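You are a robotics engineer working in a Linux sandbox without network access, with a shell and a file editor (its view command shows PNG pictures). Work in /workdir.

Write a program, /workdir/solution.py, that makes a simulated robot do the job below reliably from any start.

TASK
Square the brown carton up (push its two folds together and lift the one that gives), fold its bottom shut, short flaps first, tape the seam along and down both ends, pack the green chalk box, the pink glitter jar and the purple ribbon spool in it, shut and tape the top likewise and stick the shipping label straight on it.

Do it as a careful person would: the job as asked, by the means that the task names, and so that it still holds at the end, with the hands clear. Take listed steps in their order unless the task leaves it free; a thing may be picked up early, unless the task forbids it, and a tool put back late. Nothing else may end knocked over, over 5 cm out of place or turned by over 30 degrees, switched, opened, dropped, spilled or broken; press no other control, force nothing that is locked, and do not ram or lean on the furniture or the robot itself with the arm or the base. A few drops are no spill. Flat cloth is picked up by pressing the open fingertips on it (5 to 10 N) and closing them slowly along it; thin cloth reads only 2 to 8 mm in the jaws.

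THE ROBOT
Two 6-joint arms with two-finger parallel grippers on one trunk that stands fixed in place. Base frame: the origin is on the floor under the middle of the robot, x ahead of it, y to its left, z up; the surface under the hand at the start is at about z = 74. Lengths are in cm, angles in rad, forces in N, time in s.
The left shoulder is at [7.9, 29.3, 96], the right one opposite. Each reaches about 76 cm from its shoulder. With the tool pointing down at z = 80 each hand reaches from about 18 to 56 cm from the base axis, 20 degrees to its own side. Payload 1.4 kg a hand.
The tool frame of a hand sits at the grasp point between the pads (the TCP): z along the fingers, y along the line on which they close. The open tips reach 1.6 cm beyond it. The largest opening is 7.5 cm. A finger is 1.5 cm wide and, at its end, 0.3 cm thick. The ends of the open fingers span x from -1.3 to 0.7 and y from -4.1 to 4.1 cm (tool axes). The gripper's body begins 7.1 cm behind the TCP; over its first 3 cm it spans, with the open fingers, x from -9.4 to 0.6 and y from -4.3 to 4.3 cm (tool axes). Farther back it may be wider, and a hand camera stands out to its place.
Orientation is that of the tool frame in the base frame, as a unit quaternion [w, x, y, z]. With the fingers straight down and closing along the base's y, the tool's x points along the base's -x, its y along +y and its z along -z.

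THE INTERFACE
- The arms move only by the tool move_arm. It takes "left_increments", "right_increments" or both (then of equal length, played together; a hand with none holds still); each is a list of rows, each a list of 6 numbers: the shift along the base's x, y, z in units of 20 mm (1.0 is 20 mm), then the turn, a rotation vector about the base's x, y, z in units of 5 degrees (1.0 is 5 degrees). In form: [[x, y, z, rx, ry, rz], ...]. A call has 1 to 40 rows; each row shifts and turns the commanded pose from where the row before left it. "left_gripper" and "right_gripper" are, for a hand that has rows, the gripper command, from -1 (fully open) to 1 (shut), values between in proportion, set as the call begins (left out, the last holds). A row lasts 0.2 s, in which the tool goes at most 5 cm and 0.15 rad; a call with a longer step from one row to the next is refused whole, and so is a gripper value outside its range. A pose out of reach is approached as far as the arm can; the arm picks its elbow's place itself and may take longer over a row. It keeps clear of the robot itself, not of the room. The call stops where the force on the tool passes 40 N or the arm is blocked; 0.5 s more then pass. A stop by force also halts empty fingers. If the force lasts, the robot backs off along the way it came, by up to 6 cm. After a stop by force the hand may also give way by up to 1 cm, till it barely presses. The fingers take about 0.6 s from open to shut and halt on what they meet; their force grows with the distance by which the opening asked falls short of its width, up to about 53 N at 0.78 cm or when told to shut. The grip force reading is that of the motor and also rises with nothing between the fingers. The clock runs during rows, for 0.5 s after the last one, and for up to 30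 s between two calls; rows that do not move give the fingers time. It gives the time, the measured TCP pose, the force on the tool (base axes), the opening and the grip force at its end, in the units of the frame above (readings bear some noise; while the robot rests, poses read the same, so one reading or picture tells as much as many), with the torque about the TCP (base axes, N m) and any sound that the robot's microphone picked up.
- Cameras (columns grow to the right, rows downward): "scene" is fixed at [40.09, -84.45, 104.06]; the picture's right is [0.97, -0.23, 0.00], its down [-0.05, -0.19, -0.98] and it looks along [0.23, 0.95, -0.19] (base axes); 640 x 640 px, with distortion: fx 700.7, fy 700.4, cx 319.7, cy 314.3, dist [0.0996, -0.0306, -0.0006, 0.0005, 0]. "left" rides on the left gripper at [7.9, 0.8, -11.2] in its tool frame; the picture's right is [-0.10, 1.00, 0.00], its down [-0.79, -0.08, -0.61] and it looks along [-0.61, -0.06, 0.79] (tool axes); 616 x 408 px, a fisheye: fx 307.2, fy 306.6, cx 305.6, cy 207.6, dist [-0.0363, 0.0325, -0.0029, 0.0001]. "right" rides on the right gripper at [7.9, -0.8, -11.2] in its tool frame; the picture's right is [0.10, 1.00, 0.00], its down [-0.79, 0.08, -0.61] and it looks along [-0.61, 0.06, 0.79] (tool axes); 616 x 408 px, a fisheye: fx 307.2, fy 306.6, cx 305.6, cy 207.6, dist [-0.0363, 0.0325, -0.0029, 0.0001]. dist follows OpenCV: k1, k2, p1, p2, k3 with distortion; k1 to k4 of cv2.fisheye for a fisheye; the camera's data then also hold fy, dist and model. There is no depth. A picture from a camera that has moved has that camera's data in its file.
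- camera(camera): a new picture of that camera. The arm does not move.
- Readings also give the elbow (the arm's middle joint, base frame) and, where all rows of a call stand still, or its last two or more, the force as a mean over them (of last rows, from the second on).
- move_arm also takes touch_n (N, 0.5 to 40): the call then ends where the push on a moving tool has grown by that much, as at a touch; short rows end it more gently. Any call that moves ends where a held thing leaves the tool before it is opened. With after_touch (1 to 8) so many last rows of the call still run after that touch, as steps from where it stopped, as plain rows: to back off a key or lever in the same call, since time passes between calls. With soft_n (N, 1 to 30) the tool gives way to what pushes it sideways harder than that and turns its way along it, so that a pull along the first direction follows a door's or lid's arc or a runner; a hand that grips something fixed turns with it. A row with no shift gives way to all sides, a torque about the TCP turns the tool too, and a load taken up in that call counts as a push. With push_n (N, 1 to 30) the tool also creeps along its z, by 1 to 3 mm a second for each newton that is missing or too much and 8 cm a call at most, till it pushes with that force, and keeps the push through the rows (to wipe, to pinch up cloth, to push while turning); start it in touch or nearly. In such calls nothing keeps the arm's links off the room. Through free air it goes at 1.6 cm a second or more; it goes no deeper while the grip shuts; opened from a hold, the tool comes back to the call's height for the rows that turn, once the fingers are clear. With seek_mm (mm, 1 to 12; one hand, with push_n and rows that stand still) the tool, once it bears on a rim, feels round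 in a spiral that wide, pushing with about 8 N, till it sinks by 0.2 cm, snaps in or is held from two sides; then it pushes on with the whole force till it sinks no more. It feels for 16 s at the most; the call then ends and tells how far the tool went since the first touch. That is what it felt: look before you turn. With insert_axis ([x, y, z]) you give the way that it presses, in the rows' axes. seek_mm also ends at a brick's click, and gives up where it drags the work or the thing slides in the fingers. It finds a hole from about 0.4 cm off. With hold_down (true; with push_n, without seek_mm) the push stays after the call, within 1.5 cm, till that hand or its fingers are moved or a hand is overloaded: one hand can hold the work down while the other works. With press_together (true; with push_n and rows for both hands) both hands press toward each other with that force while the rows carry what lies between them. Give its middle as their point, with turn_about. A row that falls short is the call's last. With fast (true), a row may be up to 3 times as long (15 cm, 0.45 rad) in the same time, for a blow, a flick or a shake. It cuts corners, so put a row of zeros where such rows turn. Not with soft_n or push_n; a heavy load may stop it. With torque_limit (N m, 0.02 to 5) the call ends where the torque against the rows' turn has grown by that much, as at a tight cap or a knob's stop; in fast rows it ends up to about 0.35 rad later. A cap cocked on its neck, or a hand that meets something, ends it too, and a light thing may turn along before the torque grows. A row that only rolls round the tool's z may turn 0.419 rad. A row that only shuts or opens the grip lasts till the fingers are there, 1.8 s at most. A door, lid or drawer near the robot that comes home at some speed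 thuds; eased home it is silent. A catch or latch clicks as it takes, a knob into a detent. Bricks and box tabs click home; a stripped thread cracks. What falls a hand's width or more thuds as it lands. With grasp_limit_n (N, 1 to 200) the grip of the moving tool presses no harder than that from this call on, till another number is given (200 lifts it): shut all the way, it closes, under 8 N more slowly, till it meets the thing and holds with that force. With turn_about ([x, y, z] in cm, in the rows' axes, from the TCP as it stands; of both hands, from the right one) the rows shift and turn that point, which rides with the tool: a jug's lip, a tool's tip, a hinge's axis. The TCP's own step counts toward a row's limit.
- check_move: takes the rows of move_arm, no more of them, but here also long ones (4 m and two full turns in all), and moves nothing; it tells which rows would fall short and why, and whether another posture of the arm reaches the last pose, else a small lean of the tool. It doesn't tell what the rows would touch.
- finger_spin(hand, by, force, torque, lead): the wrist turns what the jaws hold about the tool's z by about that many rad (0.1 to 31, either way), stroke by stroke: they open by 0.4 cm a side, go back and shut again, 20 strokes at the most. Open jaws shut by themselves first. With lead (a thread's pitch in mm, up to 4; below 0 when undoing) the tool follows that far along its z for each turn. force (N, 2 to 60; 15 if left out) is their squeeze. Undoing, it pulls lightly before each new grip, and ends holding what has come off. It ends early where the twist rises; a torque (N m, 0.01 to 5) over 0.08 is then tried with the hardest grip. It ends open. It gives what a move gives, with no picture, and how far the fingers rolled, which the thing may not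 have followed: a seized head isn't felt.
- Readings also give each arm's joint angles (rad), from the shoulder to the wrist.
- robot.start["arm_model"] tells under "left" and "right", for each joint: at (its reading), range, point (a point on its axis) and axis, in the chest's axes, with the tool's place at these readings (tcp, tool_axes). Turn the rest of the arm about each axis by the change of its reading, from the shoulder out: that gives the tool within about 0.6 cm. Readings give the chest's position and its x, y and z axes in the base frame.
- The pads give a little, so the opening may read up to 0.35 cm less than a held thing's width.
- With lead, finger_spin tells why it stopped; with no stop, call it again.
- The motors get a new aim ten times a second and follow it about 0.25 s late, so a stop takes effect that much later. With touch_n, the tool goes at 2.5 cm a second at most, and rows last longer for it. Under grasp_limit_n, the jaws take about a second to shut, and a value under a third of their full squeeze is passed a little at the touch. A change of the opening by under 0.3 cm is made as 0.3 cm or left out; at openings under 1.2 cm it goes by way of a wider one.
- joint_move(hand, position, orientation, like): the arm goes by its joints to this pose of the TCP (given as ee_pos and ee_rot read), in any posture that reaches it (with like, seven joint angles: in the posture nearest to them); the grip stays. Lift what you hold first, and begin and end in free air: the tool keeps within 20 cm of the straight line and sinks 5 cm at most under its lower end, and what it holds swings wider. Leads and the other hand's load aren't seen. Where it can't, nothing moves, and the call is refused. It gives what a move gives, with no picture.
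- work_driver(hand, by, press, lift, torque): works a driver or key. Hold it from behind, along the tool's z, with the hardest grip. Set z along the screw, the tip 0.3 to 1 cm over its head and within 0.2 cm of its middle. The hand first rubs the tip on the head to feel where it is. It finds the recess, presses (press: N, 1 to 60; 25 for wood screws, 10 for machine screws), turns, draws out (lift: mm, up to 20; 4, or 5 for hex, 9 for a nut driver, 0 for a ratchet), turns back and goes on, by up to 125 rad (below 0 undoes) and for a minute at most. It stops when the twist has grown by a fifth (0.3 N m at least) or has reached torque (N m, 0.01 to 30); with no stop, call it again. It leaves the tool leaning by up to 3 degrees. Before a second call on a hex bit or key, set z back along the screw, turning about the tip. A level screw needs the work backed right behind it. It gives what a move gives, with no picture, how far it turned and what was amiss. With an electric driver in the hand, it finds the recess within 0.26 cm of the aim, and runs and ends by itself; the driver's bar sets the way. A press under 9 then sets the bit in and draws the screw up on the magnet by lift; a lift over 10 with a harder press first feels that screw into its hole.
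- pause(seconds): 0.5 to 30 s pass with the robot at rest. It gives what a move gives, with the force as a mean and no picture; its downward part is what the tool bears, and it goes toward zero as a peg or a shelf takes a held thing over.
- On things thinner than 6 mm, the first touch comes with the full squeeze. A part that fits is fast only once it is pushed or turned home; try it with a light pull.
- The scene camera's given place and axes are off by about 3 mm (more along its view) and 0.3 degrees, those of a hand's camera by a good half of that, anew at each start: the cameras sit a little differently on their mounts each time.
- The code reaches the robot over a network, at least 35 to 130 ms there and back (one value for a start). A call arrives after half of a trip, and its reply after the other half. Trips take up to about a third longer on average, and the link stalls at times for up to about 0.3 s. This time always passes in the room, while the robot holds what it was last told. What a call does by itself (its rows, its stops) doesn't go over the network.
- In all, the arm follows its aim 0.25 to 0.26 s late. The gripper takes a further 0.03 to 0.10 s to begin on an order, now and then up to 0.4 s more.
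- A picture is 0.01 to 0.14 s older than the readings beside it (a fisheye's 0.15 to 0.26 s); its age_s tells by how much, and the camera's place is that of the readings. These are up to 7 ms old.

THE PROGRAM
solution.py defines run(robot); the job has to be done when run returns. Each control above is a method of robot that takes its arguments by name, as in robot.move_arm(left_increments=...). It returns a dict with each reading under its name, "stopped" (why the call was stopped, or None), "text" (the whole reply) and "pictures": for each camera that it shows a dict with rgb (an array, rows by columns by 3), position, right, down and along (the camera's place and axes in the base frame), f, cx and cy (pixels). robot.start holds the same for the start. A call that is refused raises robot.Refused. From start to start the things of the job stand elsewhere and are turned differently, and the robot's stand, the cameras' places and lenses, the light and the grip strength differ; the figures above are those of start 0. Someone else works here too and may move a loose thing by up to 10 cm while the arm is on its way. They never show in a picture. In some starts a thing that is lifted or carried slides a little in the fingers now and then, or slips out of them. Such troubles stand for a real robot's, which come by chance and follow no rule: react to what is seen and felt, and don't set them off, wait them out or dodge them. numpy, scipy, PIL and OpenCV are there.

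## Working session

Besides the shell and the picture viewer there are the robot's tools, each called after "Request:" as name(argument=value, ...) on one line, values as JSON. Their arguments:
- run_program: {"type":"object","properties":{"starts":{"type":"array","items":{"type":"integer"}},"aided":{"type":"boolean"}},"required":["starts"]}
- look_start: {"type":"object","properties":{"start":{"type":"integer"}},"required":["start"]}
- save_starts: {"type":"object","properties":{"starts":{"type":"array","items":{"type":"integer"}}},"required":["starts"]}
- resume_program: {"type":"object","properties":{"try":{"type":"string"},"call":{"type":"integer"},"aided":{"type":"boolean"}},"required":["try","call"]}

Start 0 reads:
clock: 0.0
left_ee_pos: [35.76, 17.25, 95.64]
left_ee_rot: [0.008, 0.002, 1.0, 0.001]
left_wrist_force: [-0.4, 0.5, -0.9]
left_ft_torque: [-0.02, 0.0, 0.03]
left_finger_gap: 7.5
left_grasp_force: 0.1
left_joint angles: [0.361, 0.346, 0.0, 1.51, 1.272, 1.578, 0.358]
left_elbow: [16.21, 26.11, 120.8]
right_ee_pos: [31.11, -11.69, 95.68]
right_ee_rot: [-0.003, -0.004, 1.0, -0.009]
right_wrist_force: [-0.4, -0.4, 0.1]
right_ft_torque: [-0.02, -0.02, 0.01]
right_finger_gap: 7.5
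right_grasp_force: 0.1
right_joint angles: [0.562, 0.305, 0.0, 1.567, 1.285, 1.581, 0.555]
right_elbow: [14.41, -24.69, 121.19]
chest position: [0.01, 0.01, 96.0]
chest axes: [[1.0, 0.0, 0.0], [0.0, 1.0, 0.0], [0.0, 0.0, 1.0]]
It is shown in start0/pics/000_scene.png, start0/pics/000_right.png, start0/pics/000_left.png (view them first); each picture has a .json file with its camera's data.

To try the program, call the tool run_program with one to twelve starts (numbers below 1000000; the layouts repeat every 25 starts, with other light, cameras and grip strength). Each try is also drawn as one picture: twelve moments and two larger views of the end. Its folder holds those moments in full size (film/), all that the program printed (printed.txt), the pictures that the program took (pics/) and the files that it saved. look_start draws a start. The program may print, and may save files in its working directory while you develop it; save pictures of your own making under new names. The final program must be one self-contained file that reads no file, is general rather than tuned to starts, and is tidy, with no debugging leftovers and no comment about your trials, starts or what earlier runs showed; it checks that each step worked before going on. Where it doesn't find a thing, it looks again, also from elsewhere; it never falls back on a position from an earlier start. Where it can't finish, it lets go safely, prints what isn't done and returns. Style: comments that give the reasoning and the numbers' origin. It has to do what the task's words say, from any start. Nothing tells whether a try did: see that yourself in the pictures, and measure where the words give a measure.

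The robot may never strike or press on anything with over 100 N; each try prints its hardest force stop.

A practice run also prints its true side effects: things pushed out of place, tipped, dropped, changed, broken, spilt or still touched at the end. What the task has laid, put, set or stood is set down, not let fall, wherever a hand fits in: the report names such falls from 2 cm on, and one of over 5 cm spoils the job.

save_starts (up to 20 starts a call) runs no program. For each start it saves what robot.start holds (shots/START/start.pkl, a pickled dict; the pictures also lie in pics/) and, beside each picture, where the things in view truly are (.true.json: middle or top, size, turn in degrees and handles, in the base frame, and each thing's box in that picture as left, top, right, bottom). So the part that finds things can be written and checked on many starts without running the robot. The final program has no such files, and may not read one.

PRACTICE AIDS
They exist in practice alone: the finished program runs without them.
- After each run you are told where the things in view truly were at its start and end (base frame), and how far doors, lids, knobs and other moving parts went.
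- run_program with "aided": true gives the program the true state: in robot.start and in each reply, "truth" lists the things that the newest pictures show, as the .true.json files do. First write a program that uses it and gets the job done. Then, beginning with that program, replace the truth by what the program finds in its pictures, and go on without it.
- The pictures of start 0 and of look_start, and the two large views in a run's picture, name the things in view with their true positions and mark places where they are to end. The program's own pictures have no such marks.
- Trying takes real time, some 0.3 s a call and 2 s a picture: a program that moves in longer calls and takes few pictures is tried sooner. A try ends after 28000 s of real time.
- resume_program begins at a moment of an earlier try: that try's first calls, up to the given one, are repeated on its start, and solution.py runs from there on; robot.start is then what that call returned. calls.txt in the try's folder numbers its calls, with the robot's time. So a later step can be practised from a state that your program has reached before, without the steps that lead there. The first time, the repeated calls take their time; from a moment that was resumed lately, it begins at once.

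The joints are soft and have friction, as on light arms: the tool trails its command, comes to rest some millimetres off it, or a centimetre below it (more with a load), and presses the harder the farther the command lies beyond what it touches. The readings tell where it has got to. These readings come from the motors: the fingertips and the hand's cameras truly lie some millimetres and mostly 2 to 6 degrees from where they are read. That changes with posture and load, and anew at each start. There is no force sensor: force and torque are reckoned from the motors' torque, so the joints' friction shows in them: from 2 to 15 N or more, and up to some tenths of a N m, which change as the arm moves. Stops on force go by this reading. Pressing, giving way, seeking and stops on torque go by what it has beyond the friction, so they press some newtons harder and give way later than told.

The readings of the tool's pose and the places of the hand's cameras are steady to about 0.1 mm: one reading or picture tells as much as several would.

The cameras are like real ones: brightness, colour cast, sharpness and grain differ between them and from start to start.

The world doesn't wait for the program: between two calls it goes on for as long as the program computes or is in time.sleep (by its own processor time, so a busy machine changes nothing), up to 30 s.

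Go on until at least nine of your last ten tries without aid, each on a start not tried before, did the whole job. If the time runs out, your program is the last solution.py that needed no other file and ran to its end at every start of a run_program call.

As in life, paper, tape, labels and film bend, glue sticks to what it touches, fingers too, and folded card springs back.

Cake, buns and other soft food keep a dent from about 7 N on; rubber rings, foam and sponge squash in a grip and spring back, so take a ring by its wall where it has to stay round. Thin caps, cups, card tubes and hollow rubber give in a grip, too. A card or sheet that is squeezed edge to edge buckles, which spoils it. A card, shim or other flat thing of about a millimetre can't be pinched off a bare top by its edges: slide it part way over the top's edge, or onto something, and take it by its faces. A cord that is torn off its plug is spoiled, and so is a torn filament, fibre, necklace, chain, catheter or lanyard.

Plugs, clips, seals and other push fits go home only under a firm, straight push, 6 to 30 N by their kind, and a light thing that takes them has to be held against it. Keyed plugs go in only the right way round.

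```bash
cd /workdir; ls -laR . | head -50; nproc; free -g; python3 -V; pip list 2>/dev/null | head -100
```

```text
.:
total 16
drwxr-xr-x  4 agent agent 4096 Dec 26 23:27 .
drwxr-xr-x 22 root  root  4096 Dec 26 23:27 ..
drwxr-xr-x  2 agent agent 4096 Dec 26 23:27 pics
drwxr-xr-x  3 agent agent 4096 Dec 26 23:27 start0

./pics:
total 8
drwxr-xr-x 2 agent agent 4096 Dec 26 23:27 .
drwxr-xr-x 4 agent agent 4096 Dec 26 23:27 ..

./start0:
total 12
drwxr-xr-x 3 agent agent 4096 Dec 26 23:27 .
drwxr-xr-x 4 agent agent 4096 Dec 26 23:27 ..
drwxr-xr-x 2 agent agent 4096 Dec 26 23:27 pics

./start0/pics:
total 1220
drwxr-xr-x 2 agent agent   4096 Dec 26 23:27 .
drwxr-xr-x 3 agent agent   4096 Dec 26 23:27 ..
-rw-r--r-- 1 agent agent    273 Jan  1  1970 000_left.json
-rw-r--r-- 1 agent agent 319734 Jan  1  1970 000_left.png
-rw-r--r-- 1 agent agent    275 Jan  1  1970 000_right.json
-rw-r--r-- 1 agent agent 305407 Jan  1  1970 000_right.png
-rw-r--r-- 1 agent agent    275 Jan  1  1970 000_scene.json
-rw-r--r-- 1 agent agent 596033 Jan  1  1970 000_scene.png
2
               total        used        free      shared  buff/cache   available
Mem:               3           0           3           0           0           3
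Swap:              0           0           0
Python 3.13.15
```

View /workdir/start0/pics/000_scene.png

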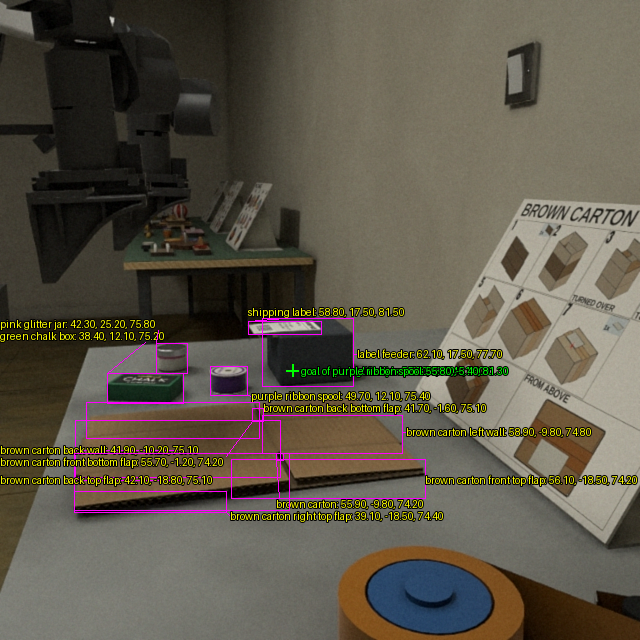

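View /workdir/start0/pics/000_right.png

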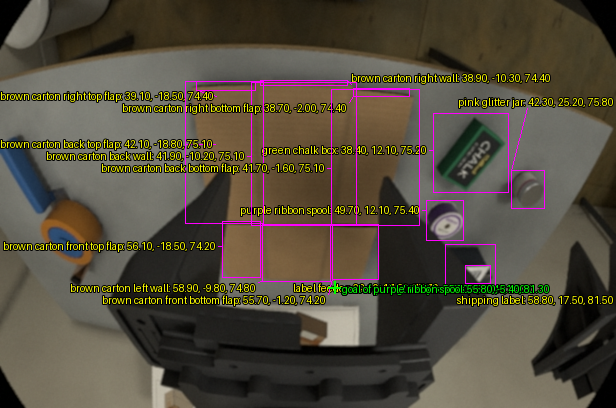

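View /workdir/start0/pics/000_left.png

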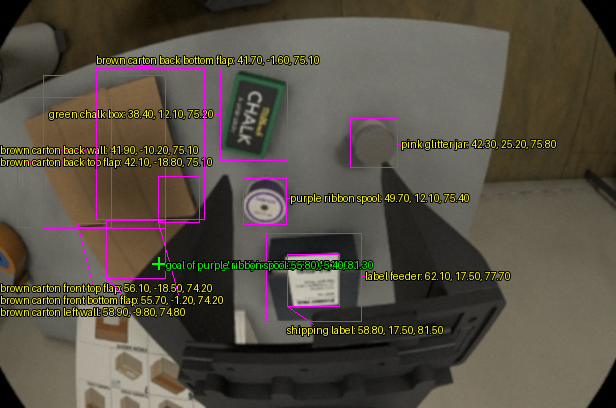

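Request:
save_starts(starts=[0,1,2,3,4,5,6,7,8,9,10,11,12])

```text
shots/0: start.pkl, pics/000_scene.true.json, pics/000_right.true.json, pics/000_left.true.json
shots/1: start.pkl, pics/000_scene.true.json, pics/000_right.true.json, pics/000_left.true.json
shots/2: start.pkl, pics/000_scene.true.json, pics/000_right.true.json, pics/000_left.true.json
shots/3: start.pkl, pics/000_scene.true.json, pics/000_right.true.json, pics/000_left.true.json
shots/4: start.pkl, pics/000_scene.true.json, pics/000_right.true.json, pics/000_left.true.json
shots/5: start.pkl, pics/000_scene.true.json, pics/000_right.true.json, pics/000_left.true.json
shots/6: start.pkl, pics/000_scene.true.json, pics/000_right.true.json, pics/000_left.true.json
shots/7: start.pkl, pics/000_scene.true.json, pics/000_right.true.json, pics/000_left.true.json
shots/8: start.pkl, pics/000_scene.true.json, pics/000_right.true.json, pics/000_left.true.json
shots/9: start.pkl, pics/000_scene.true.json, pics/000_right.true.json, pics/000_left.true.json
shots/10: start.pkl, pics/000_scene.true.json, pics/000_right.true.json, pics/000_left.true.json
shots/11: start.pkl, pics/000_scene.true.json, pics/000_right.true.json, pics/000_left.true.json
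shots/12: start.pkl, pics/000_scene.true.json, pics/000_right.true.json, pics/000_left.true.json
```

```bash
cd /workdir; cat start0/pics/*.json; python3 -c "
import numpy, scipy, cv2, PIL; print(numpy.__version__, scipy.__version__, cv2.__version__, PIL.__version__)"; python3 -c "import matplotlib" ; python3 -c "import mujoco"; which gcc g++
```

```text
{"position": [27.71, 18.02, 106.68], "right": [0.0999, 0.995, 0.0039], "down": [0.7786, -0.0806, 0.6223], "along": [0.6195, -0.0591, -0.7828], "f": 307.2, "cx": 305.6, "cy": 207.6, "fy": 306.6, "dist": [-0.0363, 0.0325, -0.0029, 0.0001], "model": "fisheye", "age_s": 0.237}{"position": [23.33, -12.34, 107.04], "right": [-0.1051, 0.9943, -0.0149], "down": [0.7921, 0.0927, 0.6034], "along": [0.6013, 0.0515, -0.7974], "f": 307.2, "cx": 305.6, "cy": 207.6, "fy": 306.6, "dist": [-0.0363, 0.0325, -0.0029, 0.0001], "model": "fisheye", "age_s": 0.255}{"position": [40.09, -84.45, 104.06], "right": [0.9723, -0.2338, 0.0], "down": [-0.0453, -0.1886, -0.981], "along": [0.2293, 0.9538, -0.1939], "f": 700.7, "cx": 319.7, "cy": 314.3, "fy": 700.4, "dist": [0.0996, -0.0306, -0.0006, 0.0005, 0], "model": "radial", "age_s": 0.038}2.3.5 1.16.1 4.12.0 12.3.0Traceback (most recent call last):
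  File "<string>", line 1, in <module>
    import matplotlib
ModuleNotFoundError: No module named 'matplotlib'
which: no gcc in (/usr/local/sbin:/usr/local/bin:/usr/sbin:/usr/bin:/sbin:/bin)
which: no g++ in (/usr/local/sbin:/usr/local/bin:/usr/sbin:/usr/bin:/sbin:/bin)
```

```bash
cd /workdir; for f in shots/0/pics/*.true.json; do echo $f; python3 -c "
import json,sys
d=json.load(open('$f'))
if isinstance(d,dict):
  for k,v in d.items():
    if isinstance(v,list):
      for x in v: print(k,x)
    else: print(k,v)
else:
  for x in d: print(x)
"; done; python3 -c "
import pickle
d=pickle.load(open('shots/0/start.pkl','rb'))
for k,v in d.items():
  if k!='pictures': print(k,v)
for k,v in d['pictures'].items(): print(k,{a:b for a,b in v.items() if a!='rgb'})
"
```

```text
shots/0/pics/000_left.true.json
time_s 0.0
things {'name': 'brown carton', 'centre': [55.9, -9.8, 74.2], 'size': [20.0, 10.1, 0.4], 'yaw': -179.0, 'tilt': 0, 'foot_top_z': [74.0, 74.3]}
things {'name': 'green chalk box', 'centre': [38.4, 12.1, 75.2], 'size': [8.8, 5.2, 2.4], 'yaw': -21.0, 'tilt': 0, 'foot_top_z': [74.0, 76.4], 'box': [220, 69, 287, 160]}
things {'name': 'brown carton inside', 'top': [55.8, -5.4, 81.3], 'size': [18.8, 12.8], 'yaw': -179.0}
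things {'name': 'pink glitter jar', 'centre': [42.3, 25.2, 75.8], 'size': [4.6, 4.6, 3.6], 'yaw': -174.0, 'tilt': 0, 'foot_top_z': [74.0, 77.6], 'box': [350, 118, 397, 167]}
things {'name': 'purple ribbon spool', 'centre': [49.7, 12.1, 75.4], 'size': [5.2, 5.2, 2.8], 'yaw': 71.0, 'tilt': 0, 'foot_top_z': [74.0, 76.8], 'box': [243, 178, 286, 224]}
things {'name': 'shipping label', 'centre': [58.8, 17.5, 81.5], 'size': [6.2, 10.0, 0.0], 'yaw': -90.0, 'tilt': 0, 'foot_top_z': [81.4, 81.6], 'box': [287, 254, 339, 306]}
things {'name': 'brown carton right wall', 'centre': [38.9, -10.3, 74.4], 'moves': 'turns', 'axis': [-0.02, 1.0, 0.0], 'pivot': [45.9, -10.1, 74.3], 'now': 2.0, 'shut_open': [90.0, 0.0]}
things {'name': 'brown carton back wall', 'centre': [41.9, -10.2, 75.1], 'moves': 'turns', 'axis': [-0.02, 1.0, 0.0], 'pivot': [31.9, -10.4, 74.9], 'now': 178.0, 'shut_open': [90.0, 0.0], 'box': [43, 75, 165, 228]}
things {'name': 'brown carton right top flap', 'centre': [39.1, -18.5, 74.4], 'handles': [[39.2, -21.2, 74.4]], 'moves': 'turns', 'axis': [-1.0, -0.02, 0.03], 'pivot': [39.0, -14.9, 74.4], 'now': -0.0, 'shut_open': [90.0, 0.0]}
things {'name': 'brown carton right bottom flap', 'centre': [38.7, -2.0, 74.4], 'handles': [[40.9, 0.8, 74.3]], 'moves': 'turns', 'axis': [1.0, 0.02, -0.03], 'pivot': [38.8, -5.6, 74.4], 'now': -0.0, 'shut_open': [90.0, 0.0]}
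things {'name': 'brown carton back top flap', 'centre': [42.1, -18.8, 75.1], 'handles': [[42.2, -21.5, 75.1]], 'moves': 'turns', 'axis': [1.0, 0.02, 0.0], 'pivot': [42.1, -15.2, 75.1], 'now': 0.0, 'shut_open': [90.0, 0.0], 'box': [17, 97, 111, 227]}
things {'name': 'brown carton back bottom flap', 'centre': [41.7, -1.6, 75.1], 'handles': [[38.4, 1.1, 75.1]], 'moves': 'turns', 'axis': [-1.0, -0.02, 0.0], 'pivot': [41.8, -5.1, 75.1], 'now': 0.0, 'shut_open': [90.0, 0.0], 'box': [96, 68, 204, 219]}
things {'name': 'label feeder', 'centre': [62.1, 17.5, 77.7], 'size': [12.0, 11.8, 7.5], 'yaw': -90.0, 'tilt': 0, 'foot_top_z': [74.0, 81.5], 'box': [266, 233, 361, 321]}
things {'name': 'brown carton front top flap', 'centre': [56.1, -18.5, 74.2], 'handles': [[56.2, -21.2, 74.2]], 'moves': 'turns', 'axis': [-1.0, -0.02, 0.0], 'pivot': [56.0, -14.9, 74.2], 'now': 0.0, 'shut_open': [90.0, 0.0], 'box': [78, 223, 106, 228]}
things {'name': 'brown carton front bottom flap', 'centre': [55.7, -1.2, 74.2], 'handles': [[58.9, 1.6, 74.2]], 'moves': 'turns', 'axis': [1.0, 0.02, 0.0], 'pivot': [55.8, -4.8, 74.2], 'now': 0.0, 'shut_open': [90.0, 0.0], 'box': [158, 176, 199, 222]}
things {'name': 'brown carton left wall', 'centre': [58.9, -9.8, 74.8], 'moves': 'turns', 'axis': [-0.02, 1.0, 0.0], 'pivot': [51.9, -9.9, 74.9], 'now': 2.0, 'shut_open': [90.0, 0.0], 'box': [106, 220, 165, 278]}
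shots/0/pics/000_right.true.json
time_s 0.0
things {'name': 'brown carton', 'centre': [55.9, -9.8, 74.2], 'size': [20.0, 10.1, 0.4], 'yaw': -179.0, 'tilt': 0, 'foot_top_z': [74.0, 74.3]}
things {'name': 'green chalk box', 'centre': [38.4, 12.1, 75.2], 'size': [8.8, 5.2, 2.4], 'yaw': -21.0, 'tilt': 0, 'foot_top_z': [74.0, 76.4], 'box': [433, 113, 508, 192]}
things {'name': 'brown carton inside', 'top': [55.8, -5.4, 81.3], 'size': [18.8, 12.8], 'yaw': -179.0}
things {'name': 'pink glitter jar', 'centre': [42.3, 25.2, 75.8], 'size': [4.6, 4.6, 3.6], 'yaw': -174.0, 'tilt': 0, 'foot_top_z': [74.0, 77.6], 'box': [511, 170, 544, 208]}
things {'name': 'purple ribbon spool', 'centre': [49.7, 12.1, 75.4], 'size': [5.2, 5.2, 2.8], 'yaw': 71.0, 'tilt': 0, 'foot_top_z': [74.0, 76.8], 'box': [426, 200, 463, 240]}
things {'name': 'shipping label', 'centre': [58.8, 17.5, 81.5], 'size': [6.2, 10.0, 0.0], 'yaw': -90.0, 'tilt': 0, 'foot_top_z': [81.4, 81.6], 'box': [465, 265, 490, 283]}
things {'name': 'brown carton right wall', 'centre': [38.9, -10.3, 74.4], 'moves': 'turns', 'axis': [-0.02, 1.0, 0.0], 'pivot': [45.9, -10.1, 74.3], 'now': 2.0, 'shut_open': [90.0, 0.0], 'box': [260, 80, 347, 85]}
things {'name': 'brown carton back wall', 'centre': [41.9, -10.2, 75.1], 'moves': 'turns', 'axis': [-0.02, 1.0, 0.0], 'pivot': [31.9, -10.4, 74.9], 'now': 178.0, 'shut_open': [90.0, 0.0], 'box': [251, 82, 356, 225]}
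things {'name': 'brown carton right top flap', 'centre': [39.1, -18.5, 74.4], 'handles': [[39.2, -21.2, 74.4]], 'moves': 'turns', 'axis': [-1.0, -0.02, 0.03], 'pivot': [39.0, -14.9, 74.4], 'now': -0.0, 'shut_open': [90.0, 0.0], 'box': [196, 81, 255, 90]}
things {'name': 'brown carton right bottom flap', 'centre': [38.7, -2.0, 74.4], 'handles': [[40.9, 0.8, 74.3]], 'moves': 'turns', 'axis': [1.0, 0.02, -0.03], 'pivot': [38.8, -5.6, 74.4], 'now': -0.0, 'shut_open': [90.0, 0.0], 'box': [353, 88, 409, 96]}
things {'name': 'brown carton back top flap', 'centre': [42.1, -18.8, 75.1], 'handles': [[42.2, -21.5, 75.1]], 'moves': 'turns', 'axis': [1.0, 0.02, 0.0], 'pivot': [42.1, -15.2, 75.1], 'now': 0.0, 'shut_open': [90.0, 0.0], 'box': [185, 81, 263, 223]}
things {'name': 'brown carton back bottom flap', 'centre': [41.7, -1.6, 75.1], 'handles': [[38.4, 1.1, 75.1]], 'moves': 'turns', 'axis': [-1.0, -0.02, 0.0], 'pivot': [41.8, -5.1, 75.1], 'now': 0.0, 'shut_open': [90.0, 0.0], 'box': [331, 89, 419, 225]}
things {'name': 'label feeder', 'centre': [62.1, 17.5, 77.7], 'size': [12.0, 11.8, 7.5], 'yaw': -90.0, 'tilt': 0, 'foot_top_z': [74.0, 81.5], 'box': [445, 244, 495, 292]}
things {'name': 'brown carton front top flap', 'centre': [56.1, -18.5, 74.2], 'handles': [[56.2, -21.2, 74.2]], 'moves': 'turns', 'axis': [-1.0, -0.02, 0.0], 'pivot': [56.0, -14.9, 74.2], 'now': 0.0, 'shut_open': [90.0, 0.0], 'box': [222, 221, 260, 277]}
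things {'name': 'brown carton front bottom flap', 'centre': [55.7, -1.2, 74.2], 'handles': [[58.9, 1.6, 74.2]], 'moves': 'turns', 'axis': [1.0, 0.02, 0.0], 'pivot': [55.8, -4.8, 74.2], 'now': 0.0, 'shut_open': [90.0, 0.0], 'box': [332, 224, 378, 279]}
things {'name': 'brown carton left wall', 'centre': [58.9, -9.8, 74.8], 'moves': 'turns', 'axis': [-0.02, 1.0, 0.0], 'pivot': [51.9, -9.9, 74.9], 'now': 2.0, 'shut_open': [90.0, 0.0], 'box': [262, 224, 330, 281]}
shots/0/pics/000_scene.true.json
time_s 0.0
things {'name': 'brown carton', 'centre': [55.9, -9.8, 74.2], 'size': [20.0, 10.1, 0.4], 'yaw': -179.0, 'tilt': 0, 'foot_top_z': [74.0, 74.3], 'box': [276, 453, 283, 460]}
things {'name': 'green chalk box', 'centre': [38.4, 12.1, 75.2], 'size': [8.8, 5.2, 2.4], 'yaw': -21.0, 'tilt': 0, 'foot_top_z': [74.0, 76.4], 'box': [107, 373, 183, 403]}
things {'name': 'brown carton inside', 'top': [55.8, -5.4, 81.3], 'size': [18.8, 12.8], 'yaw': -179.0}
things {'name': 'pink glitter jar', 'centre': [42.3, 25.2, 75.8], 'size': [4.6, 4.6, 3.6], 'yaw': -174.0, 'tilt': 0, 'foot_top_z': [74.0, 77.6], 'box': [156, 343, 187, 373]}
things {'name': 'purple ribbon spool', 'centre': [49.7, 12.1, 75.4], 'size': [5.2, 5.2, 2.8], 'yaw': 71.0, 'tilt': 0, 'foot_top_z': [74.0, 76.8], 'box': [210, 366, 247, 395]}
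things {'name': 'shipping label', 'centre': [58.8, 17.5, 81.5], 'size': [6.2, 10.0, 0.0], 'yaw': -90.0, 'tilt': 0, 'foot_top_z': [81.4, 81.6], 'box': [248, 321, 321, 334]}
things {'name': 'brown carton right wall', 'centre': [38.9, -10.3, 74.4], 'moves': 'turns', 'axis': [-0.02, 1.0, 0.0], 'pivot': [45.9, -10.1, 74.3], 'now': 2.0, 'shut_open': [90.0, 0.0]}
things {'name': 'brown carton back wall', 'centre': [41.9, -10.2, 75.1], 'moves': 'turns', 'axis': [-0.02, 1.0, 0.0], 'pivot': [31.9, -10.4, 74.9], 'now': 178.0, 'shut_open': [90.0, 0.0], 'box': [75, 420, 280, 477]}
things {'name': 'brown carton right top flap', 'centre': [39.1, -18.5, 74.4], 'handles': [[39.2, -21.2, 74.4]], 'moves': 'turns', 'axis': [-1.0, -0.02, 0.03], 'pivot': [39.0, -14.9, 74.4], 'now': -0.0, 'shut_open': [90.0, 0.0], 'box': [74, 491, 226, 512]}
things {'name': 'brown carton right bottom flap', 'centre': [38.7, -2.0, 74.4], 'handles': [[40.9, 0.8, 74.3]], 'moves': 'turns', 'axis': [1.0, 0.02, -0.03], 'pivot': [38.8, -5.6, 74.4], 'now': -0.0, 'shut_open': [90.0, 0.0]}
things {'name': 'brown carton back top flap', 'centre': [42.1, -18.8, 75.1], 'handles': [[42.2, -21.5, 75.1]], 'moves': 'turns', 'axis': [1.0, 0.02, 0.0], 'pivot': [42.1, -15.2, 75.1], 'now': 0.0, 'shut_open': [90.0, 0.0], 'box': [74, 453, 289, 510]}
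things {'name': 'brown carton back bottom flap', 'centre': [41.7, -1.6, 75.1], 'handles': [[38.4, 1.1, 75.1]], 'moves': 'turns', 'axis': [-1.0, -0.02, 0.0], 'pivot': [41.8, -5.1, 75.1], 'now': 0.0, 'shut_open': [90.0, 0.0], 'box': [86, 402, 259, 438]}
things {'name': 'label feeder', 'centre': [62.1, 17.5, 77.7], 'size': [12.0, 11.8, 7.5], 'yaw': -90.0, 'tilt': 0, 'foot_top_z': [74.0, 81.5], 'box': [262, 318, 353, 386]}
things {'name': 'brown carton front top flap', 'centre': [56.1, -18.5, 74.2], 'handles': [[56.2, -21.2, 74.2]], 'moves': 'turns', 'axis': [-1.0, -0.02, 0.0], 'pivot': [56.0, -14.9, 74.2], 'now': 0.0, 'shut_open': [90.0, 0.0], 'box': [231, 459, 425, 498]}
things {'name': 'brown carton front bottom flap', 'centre': [55.7, -1.2, 74.2], 'handles': [[58.9, 1.6, 74.2]], 'moves': 'turns', 'axis': [1.0, 0.02, 0.0], 'pivot': [55.8, -4.8, 74.2], 'now': 0.0, 'shut_open': [90.0, 0.0], 'box': [252, 408, 263, 421]}
things {'name': 'brown carton left wall', 'centre': [58.9, -9.8, 74.8], 'moves': 'turns', 'axis': [-0.02, 1.0, 0.0], 'pivot': [51.9, -9.9, 74.9], 'now': 2.0, 'shut_open': [90.0, 0.0], 'box': [262, 415, 402, 453]}
stopped None
text clock: 0.0
left_ee_pos: [35.76, 17.25, 95.64]
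left_ee_rot: [0.008, 0.002, 1.0, 0.001]
left_wrist_force: [-0.4, 0.5, -0.9]
left_ft_torque: [-0.02, 0.0, 0.03]
left_finger_gap: 7.5
left_grasp_force: 0.1
left_joint angles: [0.361, 0.346, 0.0, 1.51, 1.272, 1.578, 0.358]
left_elbow: [16.21, 26.11, 120.8]
right_ee_pos: [31.11, -11.69, 95.68]
right_ee_rot: [-0.003, -0.004, 1.0, -0.009]
right_wrist_force: [-0.4, -0.4, 0.1]
right_ft_torque: [-0.02, -0.02, 0.01]
right_finger_gap: 7.5
right_grasp_force: 0.1
right_joint angles: [0.562, 0.305, 0.0, 1.567, 1.285, 1.581, 0.555]
right_elbow: [14.41, -24.69, 121.19]
chest position: [0.01, 0.01, 96.0]
chest axes: [[1.0, 0.0, 0.0], [0.0, 1.0, 0.0], [0.0, 0.0, 1.0]]
clock 0.0
left_ee_pos [35.76, 17.25, 95.64]
left_ee_rot [0.008, 0.002, 1.0, 0.001]
left_wrist_force [-0.4, 0.5, -0.9]
left_ft_torque [-0.02, 0.0, 0.03]
left_finger_gap 7.5
left_grasp_force 0.1
left_joint angles [0.361, 0.346, 0.0, 1.51, 1.272, 1.578, 0.358]
left_elbow [16.21, 26.11, 120.8]
right_ee_pos [31.11, -11.69, 95.68]
right_ee_rot [-0.003, -0.004, 1.0, -0.009]
right_wrist_force [-0.4, -0.4, 0.1]
right_ft_torque [-0.02, -0.02, 0.01]
right_finger_gap 7.5
right_grasp_force 0.1
right_joint angles [0.562, 0.305, 0.0, 1.567, 1.285, 1.581, 0.555]
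right_elbow [14.41, -24.69, 121.19]
chest position [0.01, 0.01, 96.0]
chest axes [[1.0, 0.0, 0.0], [0.0, 1.0, 0.0], [0.0, 0.0, 1.0]]
arm_model {'left': {'at': [0.36093, 0.34505, 0.0, 1.51058, 1.27217, 1.57795, 0.35762], 'range': [[-2.58309, 3.01942], [-1.53589, 2.05949], [0.0, 0.0], [0.03491, 3.05433], [-1.53589, 1.53589], [0.03491, 3.10669], [-2.05949, 2.05949]], 'point': [[6.0, 30.0, -4.09], [7.87, 29.29, 0.0], [7.87, 29.29, 0.0], [16.23, 26.14, 24.84], [39.8, 17.24, 23.72], [43.59, 15.81, 16.37], [39.95, 17.21, 12.79]], 'axis': [[0.0, 0.0, -1.0], [0.3531, 0.9356, 0.0], [0.0, 0.0, 0.0], [0.3531, 0.9356, 0.0], [0.3531, 0.9356, 0.0], [0.9355, -0.3531, 0.0138], [-0.0155, -0.0019, 0.9999]], 'slides': [False, False, False, False, False, False, False], 'tcp': [35.76, 17.25, -0.38], 'tool_axes': [[-0.9999, 0.0033, -0.0155], [0.0033, 1.0, 0.0019], [0.0155, 0.0019, -0.9999]]}, 'right': {'at': [0.56147, 0.30578, 0.0, 1.56661, 1.28439, 1.58127, 0.55484], 'range': [[-2.58309, 3.01942], [-1.53589, 2.05949], [0.0, 0.0], [0.03491, 3.05433], [-1.53589, 1.53589], [0.03491, 3.10669], [-2.05949, 2.05949]], 'point': [[6.0, -30.0, -4.09], [7.69, -28.93, 0.0], [7.69, -28.93, 0.0], [14.42, -24.7, 25.18], [35.73, -11.3, 23.63], [38.98, -9.26, 16.17], [35.61, -11.42, 12.7]], 'axis': [[0.0, 0.0, 1.0], [-0.5324, 0.8465, 0.0], [0.0, 0.0, 0.0], [-0.5324, 0.8465, 0.0], [-0.5324, 0.8465, 0.0], [-0.8464, -0.5324, 0.0152], [-0.0073, -0.0169, -0.9998]], 'slides': [False, False, False, False, False, False, False], 'tcp': [31.11, -11.67, -0.36], 'tool_axes': [[-1.0, -0.0066, 0.0074], [-0.0067, 0.9998, -0.0168], [-0.0073, -0.0169, -0.9998]]}}
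scene {'position': array([ 40.09, -84.45, 104.06]), 'right': array([ 0.9723, -0.2338,  0.    ]), 'down': array([-0.0453, -0.1886, -0.981 ]), 'along': array([ 0.2293,  0.9538, -0.1939]), 'f': 700.7, 'cx': 319.7, 'cy': 314.3, 'fy': 700.4, 'dist': array([ 0.0996, -0.0306, -0.0006,  0.0005,  0.    ]), 'model': 'radial', 'age_s': 0.038}
right {'position': array([ 23.33, -12.34, 107.04]), 'right': array([-0.1051,  0.9943, -0.0149]), 'down': array([0.7921, 0.0927, 0.6034]), 'along': array([ 0.6013,  0.0515, -0.7974]), 'f': 307.2, 'cx': 305.6, 'cy': 207.6, 'fy': 306.6, 'dist': array([-0.0363,  0.0325, -0.0029,  0.0001]), 'model': 'fisheye', 'age_s': 0.255}
left {'position': array([ 27.71,  18.02, 106.68]), 'right': array([0.0999, 0.995 , 0.0039]), 'down': array([ 0.7786, -0.0806,  0.6223]), 'along': array([ 0.6195, -0.0591, -0.7828]), 'f': 307.2, 'cx': 305.6, 'cy': 207.6, 'fy': 306.6, 'dist': array([-0.0363,  0.0325, -0.0029,  0.0001]), 'model': 'fisheye', 'age_s': 0.237}
```

Request:
save_starts(starts=[13,14,15,16,17,18,19,20,21,22,23,24])

```text
shots/13: start.pkl, pics/000_scene.true.json, pics/000_right.true.json, pics/000_left.true.json
shots/14: start.pkl, pics/000_scene.true.json, pics/000_right.true.json, pics/000_left.true.json
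shots/15: start.pkl, pics/000_scene.true.json, pics/000_right.true.json, pics/000_left.true.json
shots/16: start.pkl, pics/000_scene.true.json, pics/000_right.true.json, pics/000_left.true.json
shots/17: start.pkl, pics/000_scene.true.json, pics/000_right.true.json, pics/000_left.true.json
shots/18: start.pkl, pics/000_scene.true.json, pics/000_right.true.json, pics/000_left.true.json
shots/19: start.pkl, pics/000_scene.true.json, pics/000_right.true.json, pics/000_left.true.json
shots/20: start.pkl, pics/000_scene.true.json, pics/000_right.true.json, pics/000_left.true.json
shots/21: start.pkl, pics/000_scene.true.json, pics/000_right.true.json, pics/000_left.true.json
shots/22: start.pkl, pics/000_scene.true.json, pics/000_right.true.json, pics/000_left.true.json
shots/23: start.pkl, pics/000_scene.true.json, pics/000_right.true.json, pics/000_left.true.json
shots/24: start.pkl, pics/000_scene.true.json, pics/000_right.true.json, pics/000_left.true.json
```

```bash
cd /workdir; mkdir -p tools view; cat > tools/mont.py <<'E'
import sys, numpy as np
from PIL import Image, ImageDraw
def mont(files, out, cols=3, scale=1.0, labels=None):
    ims=[Image.open(f).convert('RGB') if isinstance(f,str) else Image.fromarray(f) for f in files]
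    ims=[i.resize((int(i.width*scale),int(i.height*scale)),Image.LANCZOS) for i in ims]
    w=max(i.width for i in ims); h=max(i.height for i in ims)
    rows=(len(ims)+cols-1)//cols
    M=Image.new('RGB',(w*cols,h*rows))
    for k,i in enumerate(ims):
        M.paste(i,((k%cols)*w,(k//cols)*h))
        t=labels[k] if labels else (files[k][-40:] if isinstance(files[k],str) else str(k))
        ImageDraw.Draw(M).text(((k%cols)*w+3,(k//cols)*h+3),t,fill=(255,255,0))
    M.save(out)
if __name__=='__main__':
    mont(sys.argv[4:],sys.argv[1],int(sys.argv[2]),float(sys.argv[3]))
E
python3 tools/mont.py view/a.png 4 0.75 $(for i in 0 1 2 3 4 5 6 7 8 9 10 11; do echo shots/$i/pics/000_scene.png; done)
python3 - <<'E'
import json,glob
for s in range(25):
    T={}
    for c in ['left','right','scene']:
        for t in json.load(open(f'shots/{s}/pics/000_{c}.true.json'))['things']: T[t['name']]=t
    print(s, json.load(open(f'shots/{s}/pics/000_scene.json'))['position'])
    for n,t in T.items():
        if 'flap' in n or 'wall' in n: continue
        print('   ',n,t.get('centre',t.get('top')),t['size'],t['yaw'],t.get('foot_top_z'))
E
```

```text
0 [40.09, -84.45, 104.06]
    brown carton [55.9, -9.8, 74.2] [20.0, 10.1, 0.4] -179.0 [74.0, 74.3]
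    green chalk box [38.4, 12.1, 75.2] [8.8, 5.2, 2.4] -21.0 [74.0, 76.4]
    brown carton inside [55.8, -5.4, 81.3] [18.8, 12.8] -179.0 None
    pink glitter jar [42.3, 25.2, 75.8] [4.6, 4.6, 3.6] -174.0 [74.0, 77.6]
    purple ribbon spool [49.7, 12.1, 75.4] [5.2, 5.2, 2.8] 71.0 [74.0, 76.8]
    shipping label [58.8, 17.5, 81.5] [6.2, 10.0, 0.0] -90.0 [81.4, 81.6]
    label feeder [62.1, 17.5, 77.7] [12.0, 11.8, 7.5] -90.0 [74.0, 81.5]
1 [-28.88, -80.74, 143.34]
    brown carton [47.9, -21.1, 74.2] [20.0, 10.1, 0.4] 11.0 [74.0, 74.3]
    green chalk box [39.3, -4.0, 75.2] [8.8, 5.2, 2.4] 11.0 [74.0, 76.4]
    brown carton inside [48.8, -25.5, 81.3] [18.8, 12.8] 11.0 None
    pink glitter jar [45.7, 5.6, 75.8] [4.6, 4.6, 3.6] -141.0 [74.0, 77.6]
    purple ribbon spool [58.4, 2.0, 75.4] [5.2, 5.2, 2.8] 102.0 [74.0, 76.8]
    shipping label [65.2, 20.3, 81.5] [6.2, 10.0, 0.0] -55.0 [81.4, 81.6]
    blue tape gun [57.7, -40.3, 76.9] [30.7, 12.5, 5.8] 12.0 [74.0, 79.8]
2 [6.96, -81.92, 116.82]
    brown carton [49.3, -11.9, 74.2] [20.0, 10.1, 0.4] -75.0 [74.0, 74.3]
    green chalk box [66.6, 2.2, 75.2] [8.8, 5.2, 2.4] -16.0 [74.0, 76.4]
    brown carton inside [45.0, -13.0, 81.3] [18.8, 12.8] -75.0 None
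    pink glitter jar [49.8, 10.0, 75.8] [4.6, 4.6, 3.6] 68.0 [74.0, 77.6]
    purple ribbon spool [52.7, 22.7, 75.4] [5.2, 5.2, 2.8] -170.0 [74.0, 76.8]
    shipping label [67.0, 14.9, 81.5] [6.2, 10.0, 0.0] -87.0 [81.4, 81.6]
3 [4.99, -76.96, 114.63]
    brown carton [41.6, -13.3, 74.2] [20.0, 10.1, 0.4] -56.0 [74.0, 74.3]
    green chalk box [45.4, 30.8, 75.2] [8.8, 5.2, 2.4] 19.0 [74.0, 76.4]
    brown carton inside [37.9, -15.9, 81.3] [18.8, 12.8] -56.0 None
    pink glitter jar [52.0, 6.7, 75.8] [4.6, 4.6, 3.6] -33.0 [74.0, 77.6]
    purple ribbon spool [39.3, 5.1, 75.4] [5.2, 5.2, 2.8] -56.0 [74.0, 76.8]
    shipping label [60.6, 17.9, 81.5] [6.2, 10.0, 0.0] -83.0 [81.4, 81.6]
4 [4.42, 97.74, 135.04]
    brown carton [44.4, -12.4, 74.2] [20.0, 10.1, 0.4] -110.0 [74.0, 74.3]
    green chalk box [51.5, 4.0, 75.2] [8.8, 5.2, 2.4] -89.0 [74.0, 76.4]
    brown carton inside [40.2, -10.9, 81.3] [18.8, 12.8] -110.0 None
    pink glitter jar [28.8, 22.2, 75.8] [4.6, 4.6, 3.6] 65.0 [74.0, 77.6]
    purple ribbon spool [59.9, 6.8, 75.4] [5.2, 5.2, 2.8] -165.0 [74.0, 76.8]
    shipping label [53.8, 17.5, 81.5] [6.2, 10.0, 0.0] -90.0 [81.4, 81.6]
    label feeder [57.1, 17.5, 77.7] [12.0, 11.8, 7.5] -90.0 [74.0, 81.5]
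5 [44.15, -101.29, 108.75]
    brown carton [47.5, -24.0, 74.2] [20.0, 10.1, 0.4] -59.0 [74.0, 74.3]
    green chalk box [44.2, 6.1, 75.2] [8.8, 5.2, 2.4] -108.0 [74.0, 76.4]
    brown carton inside [43.7, -26.3, 81.3] [18.8, 12.8] -59.0 None
    pink glitter jar [60.5, 11.6, 75.8] [4.6, 4.6, 3.6] -144.0 [74.0, 77.6]
    purple ribbon spool [59.3, -3.6, 75.4] [5.2, 5.2, 2.8] -135.0 [74.0, 76.8]
    shipping label [70.4, 0.3, 81.5] [6.2, 10.0, 0.0] -68.0 [81.4, 81.6]
6 [2.39, -76.61, 112.83]
    brown carton [46.2, -15.0, 74.2] [20.0, 10.1, 0.4] -60.0 [74.0, 74.3]
    green chalk box [31.3, 0.6, 75.2] [8.8, 5.2, 2.4] -85.0 [74.0, 76.4]
    brown carton inside [42.4, -17.3, 81.3] [18.8, 12.8] -60.0 None
    pink glitter jar [44.8, 2.6, 75.8] [4.6, 4.6, 3.6] -121.0 [74.0, 77.6]
    purple ribbon spool [38.6, 14.2, 75.4] [5.2, 5.2, 2.8] -69.0 [74.0, 76.8]
    shipping label [48.5, 21.2, 81.5] [6.2, 10.0, 0.0] -107.0 [81.4, 81.6]
    label feeder [51.7, 20.2, 77.7] [12.0, 11.8, 7.5] -107.0 [74.0, 81.5]
7 [20.12, -79.95, 117.28]
    brown carton [48.0, -12.6, 74.2] [20.0, 10.1, 0.4] -67.0 [74.0, 74.3]
    green chalk box [42.2, 16.0, 75.2] [8.8, 5.2, 2.4] 45.0 [74.0, 76.4]
    brown carton inside [43.9, -14.3, 81.3] [18.8, 12.8] -67.0 None
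    pink glitter jar [42.6, 3.4, 75.8] [4.6, 4.6, 3.6] 72.0 [74.0, 77.6]
    purple ribbon spool [55.1, 34.9, 75.4] [5.2, 5.2, 2.8] -176.0 [74.0, 76.8]
    shipping label [62.6, 18.6, 81.5] [6.2, 10.0, 0.0] -54.0 [81.4, 81.6]
    label feeder [65.3, 20.6, 77.7] [12.0, 11.8, 7.5] -54.0 [74.0, 81.5]
8 [31.49, -31.87, 176.06]
    brown carton [47.0, -15.0, 74.2] [20.0, 10.1, 0.4] -90.0 [74.0, 74.3]
    green chalk box [43.2, 24.5, 75.2] [8.8, 5.2, 2.4] 86.0 [74.0, 76.4]
    brown carton inside [42.5, -15.0, 81.3] [18.8, 12.8] -90.0 None
    pink glitter jar [36.2, 15.4, 75.8] [4.6, 4.6, 3.6] -156.0 [74.0, 77.6]
    purple ribbon spool [64.9, 1.5, 75.4] [5.2, 5.2, 2.8] -24.0 [74.0, 76.8]
    shipping label [58.8, 12.5, 81.5] [6.2, 10.0, 0.0] -90.0 [81.4, 81.6]
    label feeder [62.1, 12.5, 77.7] [12.0, 11.8, 7.5] -90.0 [74.0, 81.5]
9 [26.48, -88.48, 112.87]
    brown carton [50.5, -19.1, 74.2] [20.0, 10.1, 0.4] -76.0 [74.0, 74.3]
    green chalk box [48.4, -1.4, 75.2] [8.8, 5.2, 2.4] -62.0 [74.0, 76.4]
    brown carton inside [46.2, -20.2, 81.3] [18.8, 12.8] -76.0 None
    pink glitter jar [51.3, 19.7, 75.8] [4.6, 4.6, 3.6] 153.0 [74.0, 77.6]
    purple ribbon spool [51.3, 10.7, 75.4] [5.2, 5.2, 2.8] 125.0 [74.0, 76.8]
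    shipping label [69.1, 12.0, 81.5] [6.2, 10.0, 0.0] -67.0 [81.4, 81.6]
10 [0.56, 73.88, 125.28]
    brown carton [49.2, -19.2, 74.2] [20.0, 10.1, 0.4] -106.0 [74.0, 74.3]
    green chalk box [48.7, 8.8, 75.2] [8.8, 5.2, 2.4] -13.0 [74.0, 76.4]
    brown carton inside [44.9, -18.0, 81.3] [18.8, 12.8] -106.0 None
    pink glitter jar [35.9, 12.8, 75.8] [4.6, 4.6, 3.6] 70.0 [74.0, 77.6]
    purple ribbon spool [43.0, 20.8, 75.4] [5.2, 5.2, 2.8] 109.0 [74.0, 76.8]
    shipping label [61.8, 13.7, 81.5] [6.2, 10.0, 0.0] -65.0 [81.4, 81.6]
    leaflet [74.3, -20.0, 87.3] [42.0, 19.3, 26.5] -105.0 [74.0, 100.5]
11 [-9.96, -80.83, 121.78]
    brown carton [51.3, -29.6, 74.2] [20.0, 10.1, 0.4] -106.0 [74.0, 74.3]
    green chalk box [47.2, 1.6, 75.2] [8.8, 5.2, 2.4] 97.0 [74.0, 76.4]
    brown carton inside [47.0, -28.4, 81.3] [18.8, 12.8] -106.0 None
    pink glitter jar [37.7, -6.1, 75.8] [4.6, 4.6, 3.6] -144.0 [74.0, 77.6]
    purple ribbon spool [56.2, 16.0, 75.4] [5.2, 5.2, 2.8] -109.0 [74.0, 76.8]
    shipping label [63.7, -2.5, 81.5] [6.2, 10.0, 0.0] -122.0 [81.4, 81.6]
12 [20.22, -82.95, 113.94]
    brown carton [51.9, -13.6, 74.2] [20.0, 10.1, 0.4] -72.0 [74.0, 74.3]
    green chalk box [41.7, 4.7, 75.2] [8.8, 5.2, 2.4] 95.0 [74.0, 76.4]
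    brown carton inside [47.7, -14.9, 81.3] [18.8, 12.8] -72.0 None
    pink glitter jar [57.4, 10.4, 75.8] [4.6, 4.6, 3.6] 72.0 [74.0, 77.6]
    purple ribbon spool [50.0, 10.2, 75.4] [5.2, 5.2, 2.8] -180.0 [74.0, 76.8]
    shipping label [65.9, 15.2, 81.5] [6.2, 10.0, 0.0] -79.0 [81.4, 81.6]
13 [-3.03, 68.31, 121.33]
    brown carton [49.2, -5.8, 74.2] [20.0, 10.1, 0.4] -96.0 [74.0, 74.3]
    green chalk box [39.5, 16.3, 75.2] [8.8, 5.2, 2.4] -33.0 [74.0, 76.4]
    brown carton inside [44.7, -5.3, 81.3] [18.8, 12.8] -96.0 None
    pink glitter jar [52.9, 12.9, 75.8] [4.6, 4.6, 3.6] 92.0 [74.0, 77.6]
    purple ribbon spool [38.4, 30.0, 75.4] [5.2, 5.2, 2.8] -95.0 [74.0, 76.8]
    shipping label [56.2, 27.0, 81.5] [6.2, 10.0, 0.0] -70.0 [81.4, 81.6]
    label feeder [59.3, 28.1, 77.7] [12.0, 11.8, 7.5] -70.0 [74.0, 81.5]
14 [-1.68, -74.96, 118.61]
    brown carton [41.2, -15.8, 74.2] [20.0, 10.1, 0.4] -72.0 [74.0, 74.3]
    green chalk box [34.2, 16.4, 75.2] [8.8, 5.2, 2.4] -81.0 [74.0, 76.4]
    brown carton inside [37.0, -17.1, 81.3] [18.8, 12.8] -72.0 None
    pink glitter jar [35.8, 3.2, 75.8] [4.6, 4.6, 3.6] 148.0 [74.0, 77.6]
    purple ribbon spool [43.5, 8.4, 75.4] [5.2, 5.2, 2.8] 171.0 [74.0, 76.8]
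    shipping label [58.5, 9.5, 81.5] [6.2, 10.0, 0.0] -84.0 [81.4, 81.6]
15 [11.3, -86.5, 105.83]
    brown carton [53.8, -19.3, 74.2] [20.0, 10.1, 0.4] -120.0 [74.0, 74.3]
    green chalk box [34.3, -4.4, 75.2] [8.8, 5.2, 2.4] -125.0 [74.0, 76.4]
    brown carton inside [50.0, -17.0, 81.3] [18.8, 12.8] -120.0 None
    pink glitter jar [34.6, 11.4, 75.8] [4.6, 4.6, 3.6] -30.0 [74.0, 77.6]
    purple ribbon spool [43.0, 6.7, 75.4] [5.2, 5.2, 2.8] -120.0 [74.0, 76.8]
    shipping label [55.5, 11.5, 81.5] [6.2, 10.0, 0.0] -123.0 [81.4, 81.6]
16 [21.56, 124.49, 114.42]
    brown carton [49.1, -18.8, 74.2] [20.0, 10.1, 0.4] -25.0 [74.0, 74.3]
    green chalk box [47.6, 6.9, 75.2] [8.8, 5.2, 2.4] 154.0 [74.0, 76.4]
    brown carton inside [47.2, -22.9, 81.3] [18.8, 12.8] -25.0 None
    pink glitter jar [42.6, 19.6, 75.8] [4.6, 4.6, 3.6] 144.0 [74.0, 77.6]
    purple ribbon spool [60.7, -4.2, 75.4] [5.2, 5.2, 2.8] 5.0 [74.0, 76.8]
    shipping label [57.7, 25.9, 81.5] [6.2, 10.0, 0.0] -99.0 [81.4, 81.6]
    label feeder [60.9, 25.3, 77.7] [12.0, 11.8, 7.5] -99.0 [74.0, 81.5]
17 [14.57, -75.12, 113.81]
    green chalk box [34.8, 24.7, 75.2] [8.8, 5.2, 2.4] -21.0 [74.0, 76.4]
    brown carton inside [53.9, -8.9, 81.3] [18.8, 12.8] -169.0 None
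    pink glitter jar [50.2, 23.0, 75.8] [4.6, 4.6, 3.6] -36.0 [74.0, 77.6]
    purple ribbon spool [46.3, 6.7, 75.4] [5.2, 5.2, 2.8] -54.0 [74.0, 76.8]
    shipping label [58.8, 17.5, 81.5] [6.2, 10.0, 0.0] -90.0 [81.4, 81.6]
    label feeder [62.1, 17.5, 77.7] [12.0, 11.8, 7.5] -90.0 [74.0, 81.5]
18 [35.89, -94.17, 104.92]
    brown carton [50.0, -14.8, 74.2] [20.0, 10.1, 0.4] -56.0 [74.0, 74.3]
    green chalk box [47.0, 19.1, 75.2] [8.8, 5.2, 2.4] -120.0 [74.0, 76.4]
    brown carton inside [46.3, -17.2, 81.3] [18.8, 12.8] -56.0 None
    pink glitter jar [34.8, -3.1, 75.8] [4.6, 4.6, 3.6] 104.0 [74.0, 77.6]
    purple ribbon spool [47.0, 3.3, 75.4] [5.2, 5.2, 2.8] -156.0 [74.0, 76.8]
    shipping label [58.4, 5.6, 81.5] [6.2, 10.0, 0.0] -64.0 [81.4, 81.6]
    label feeder [61.4, 7.0, 77.7] [12.0, 11.8, 7.5] -64.0 [74.0, 81.5]
19 [-3.4, -78.93, 117.03]
    brown carton [36.7, -6.5, 74.2] [20.0, 10.1, 0.4] -87.0 [74.0, 74.3]
    green chalk box [42.1, 11.0, 75.2] [8.8, 5.2, 2.4] -14.0 [74.0, 76.4]
    brown carton inside [32.3, -6.7, 81.3] [18.8, 12.8] -87.0 None
    pink glitter jar [35.6, 20.8, 75.8] [4.6, 4.6, 3.6] -18.0 [74.0, 77.6]
    purple ribbon spool [32.4, 32.1, 75.4] [5.2, 5.2, 2.8] 57.0 [74.0, 76.8]
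    shipping label [55.8, 14.0, 81.5] [6.2, 10.0, 0.0] -104.0 [81.4, 81.6]
20 [31.04, -77.46, 120.03]
    green chalk box [47.4, 19.1, 75.2] [8.8, 5.2, 2.4] -159.0 [74.0, 76.4]
    brown carton inside [54.2, -4.0, 81.3] [18.8, 12.8] -176.0 None
    pink glitter jar [49.8, 29.3, 75.8] [4.6, 4.6, 3.6] -31.0 [74.0, 77.6]
    purple ribbon spool [34.7, 8.0, 75.4] [5.2, 5.2, 2.8] 68.0 [74.0, 76.8]
    shipping label [58.8, 17.5, 81.5] [6.2, 10.0, 0.0] -90.0 [81.4, 81.6]
21 [17.14, -1.43, 171.36]
    brown carton [49.4, -13.1, 74.2] [20.0, 10.1, 0.4] -99.0 [74.0, 74.3]
    green chalk box [36.9, 4.6, 75.2] [8.8, 5.2, 2.4] 36.0 [74.0, 76.4]
    brown carton inside [45.0, -12.4, 81.3] [18.8, 12.8] -99.0 None
    pink glitter jar [32.5, -6.3, 75.8] [4.6, 4.6, 3.6] 153.0 [74.0, 77.6]
    purple ribbon spool [51.0, 6.9, 75.4] [5.2, 5.2, 2.8] -62.0 [74.0, 76.8]
    shipping label [64.7, 2.7, 81.5] [6.2, 10.0, 0.0] -64.0 [81.4, 81.6]
    blue tape gun [55.7, -48.4, 76.9] [30.7, 12.5, 5.8] 7.0 [74.0, 79.8]
    label feeder [67.6, 4.2, 77.7] [12.0, 11.8, 7.5] -64.0 [74.0, 81.5]
22 [-21.24, -72.49, 108.22]
    brown carton [51.5, -22.5, 74.2] [20.0, 10.1, 0.4] -109.0 [74.0, 74.3]
    green chalk box [35.0, 1.4, 75.2] [8.8, 5.2, 2.4] 178.0 [74.0, 76.4]
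    brown carton inside [47.3, -21.1, 81.3] [18.8, 12.8] -109.0 None
    pink glitter jar [45.3, 5.6, 75.8] [4.6, 4.6, 3.6] 76.0 [74.0, 77.6]
    purple ribbon spool [49.6, -4.6, 75.4] [5.2, 5.2, 2.8] -148.0 [74.0, 76.8]
    shipping label [62.6, 4.2, 81.5] [6.2, 10.0, 0.0] -73.0 [81.4, 81.6]
23 [-1.55, -77.46, 116.21]
    brown carton [45.6, -12.9, 74.2] [20.0, 10.1, 0.4] -94.0 [74.0, 74.3]
    green chalk box [35.9, 13.0, 75.2] [8.8, 5.2, 2.4] -142.0 [74.0, 76.4]
    brown carton inside [41.2, -12.6, 81.3] [18.8, 12.8] -94.0 None
    pink glitter jar [51.5, 18.4, 75.8] [4.6, 4.6, 3.6] -58.0 [74.0, 77.6]
    purple ribbon spool [57.9, -0.1, 75.4] [5.2, 5.2, 2.8] 105.0 [74.0, 76.8]
    shipping label [62.3, 17.5, 81.5] [6.2, 10.0, 0.0] -102.0 [81.4, 81.6]
24 [18.82, 18.43, 180.66]
    brown carton [47.8, -32.9, 74.2] [20.0, 10.1, 0.4] -116.0 [74.0, 74.3]
    green chalk box [38.0, 1.0, 75.2] [8.8, 5.2, 2.4] -18.0 [74.0, 76.4]
    brown carton inside [43.8, -31.0, 81.3] [18.8, 12.8] -116.0 None
    pink glitter jar [53.7, -16.4, 75.8] [4.6, 4.6, 3.6] 64.0 [74.0, 77.6]
    purple ribbon spool [35.6, 16.8, 75.4] [5.2, 5.2, 2.8] -109.0 [74.0, 76.8]
    shipping label [50.0, 10.8, 81.5] [6.2, 10.0, 0.0] -99.0 [81.4, 81.6]
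    label feeder [53.2, 10.3, 77.7] [12.0, 11.8, 7.5] -99.0 [74.0, 81.5]
```

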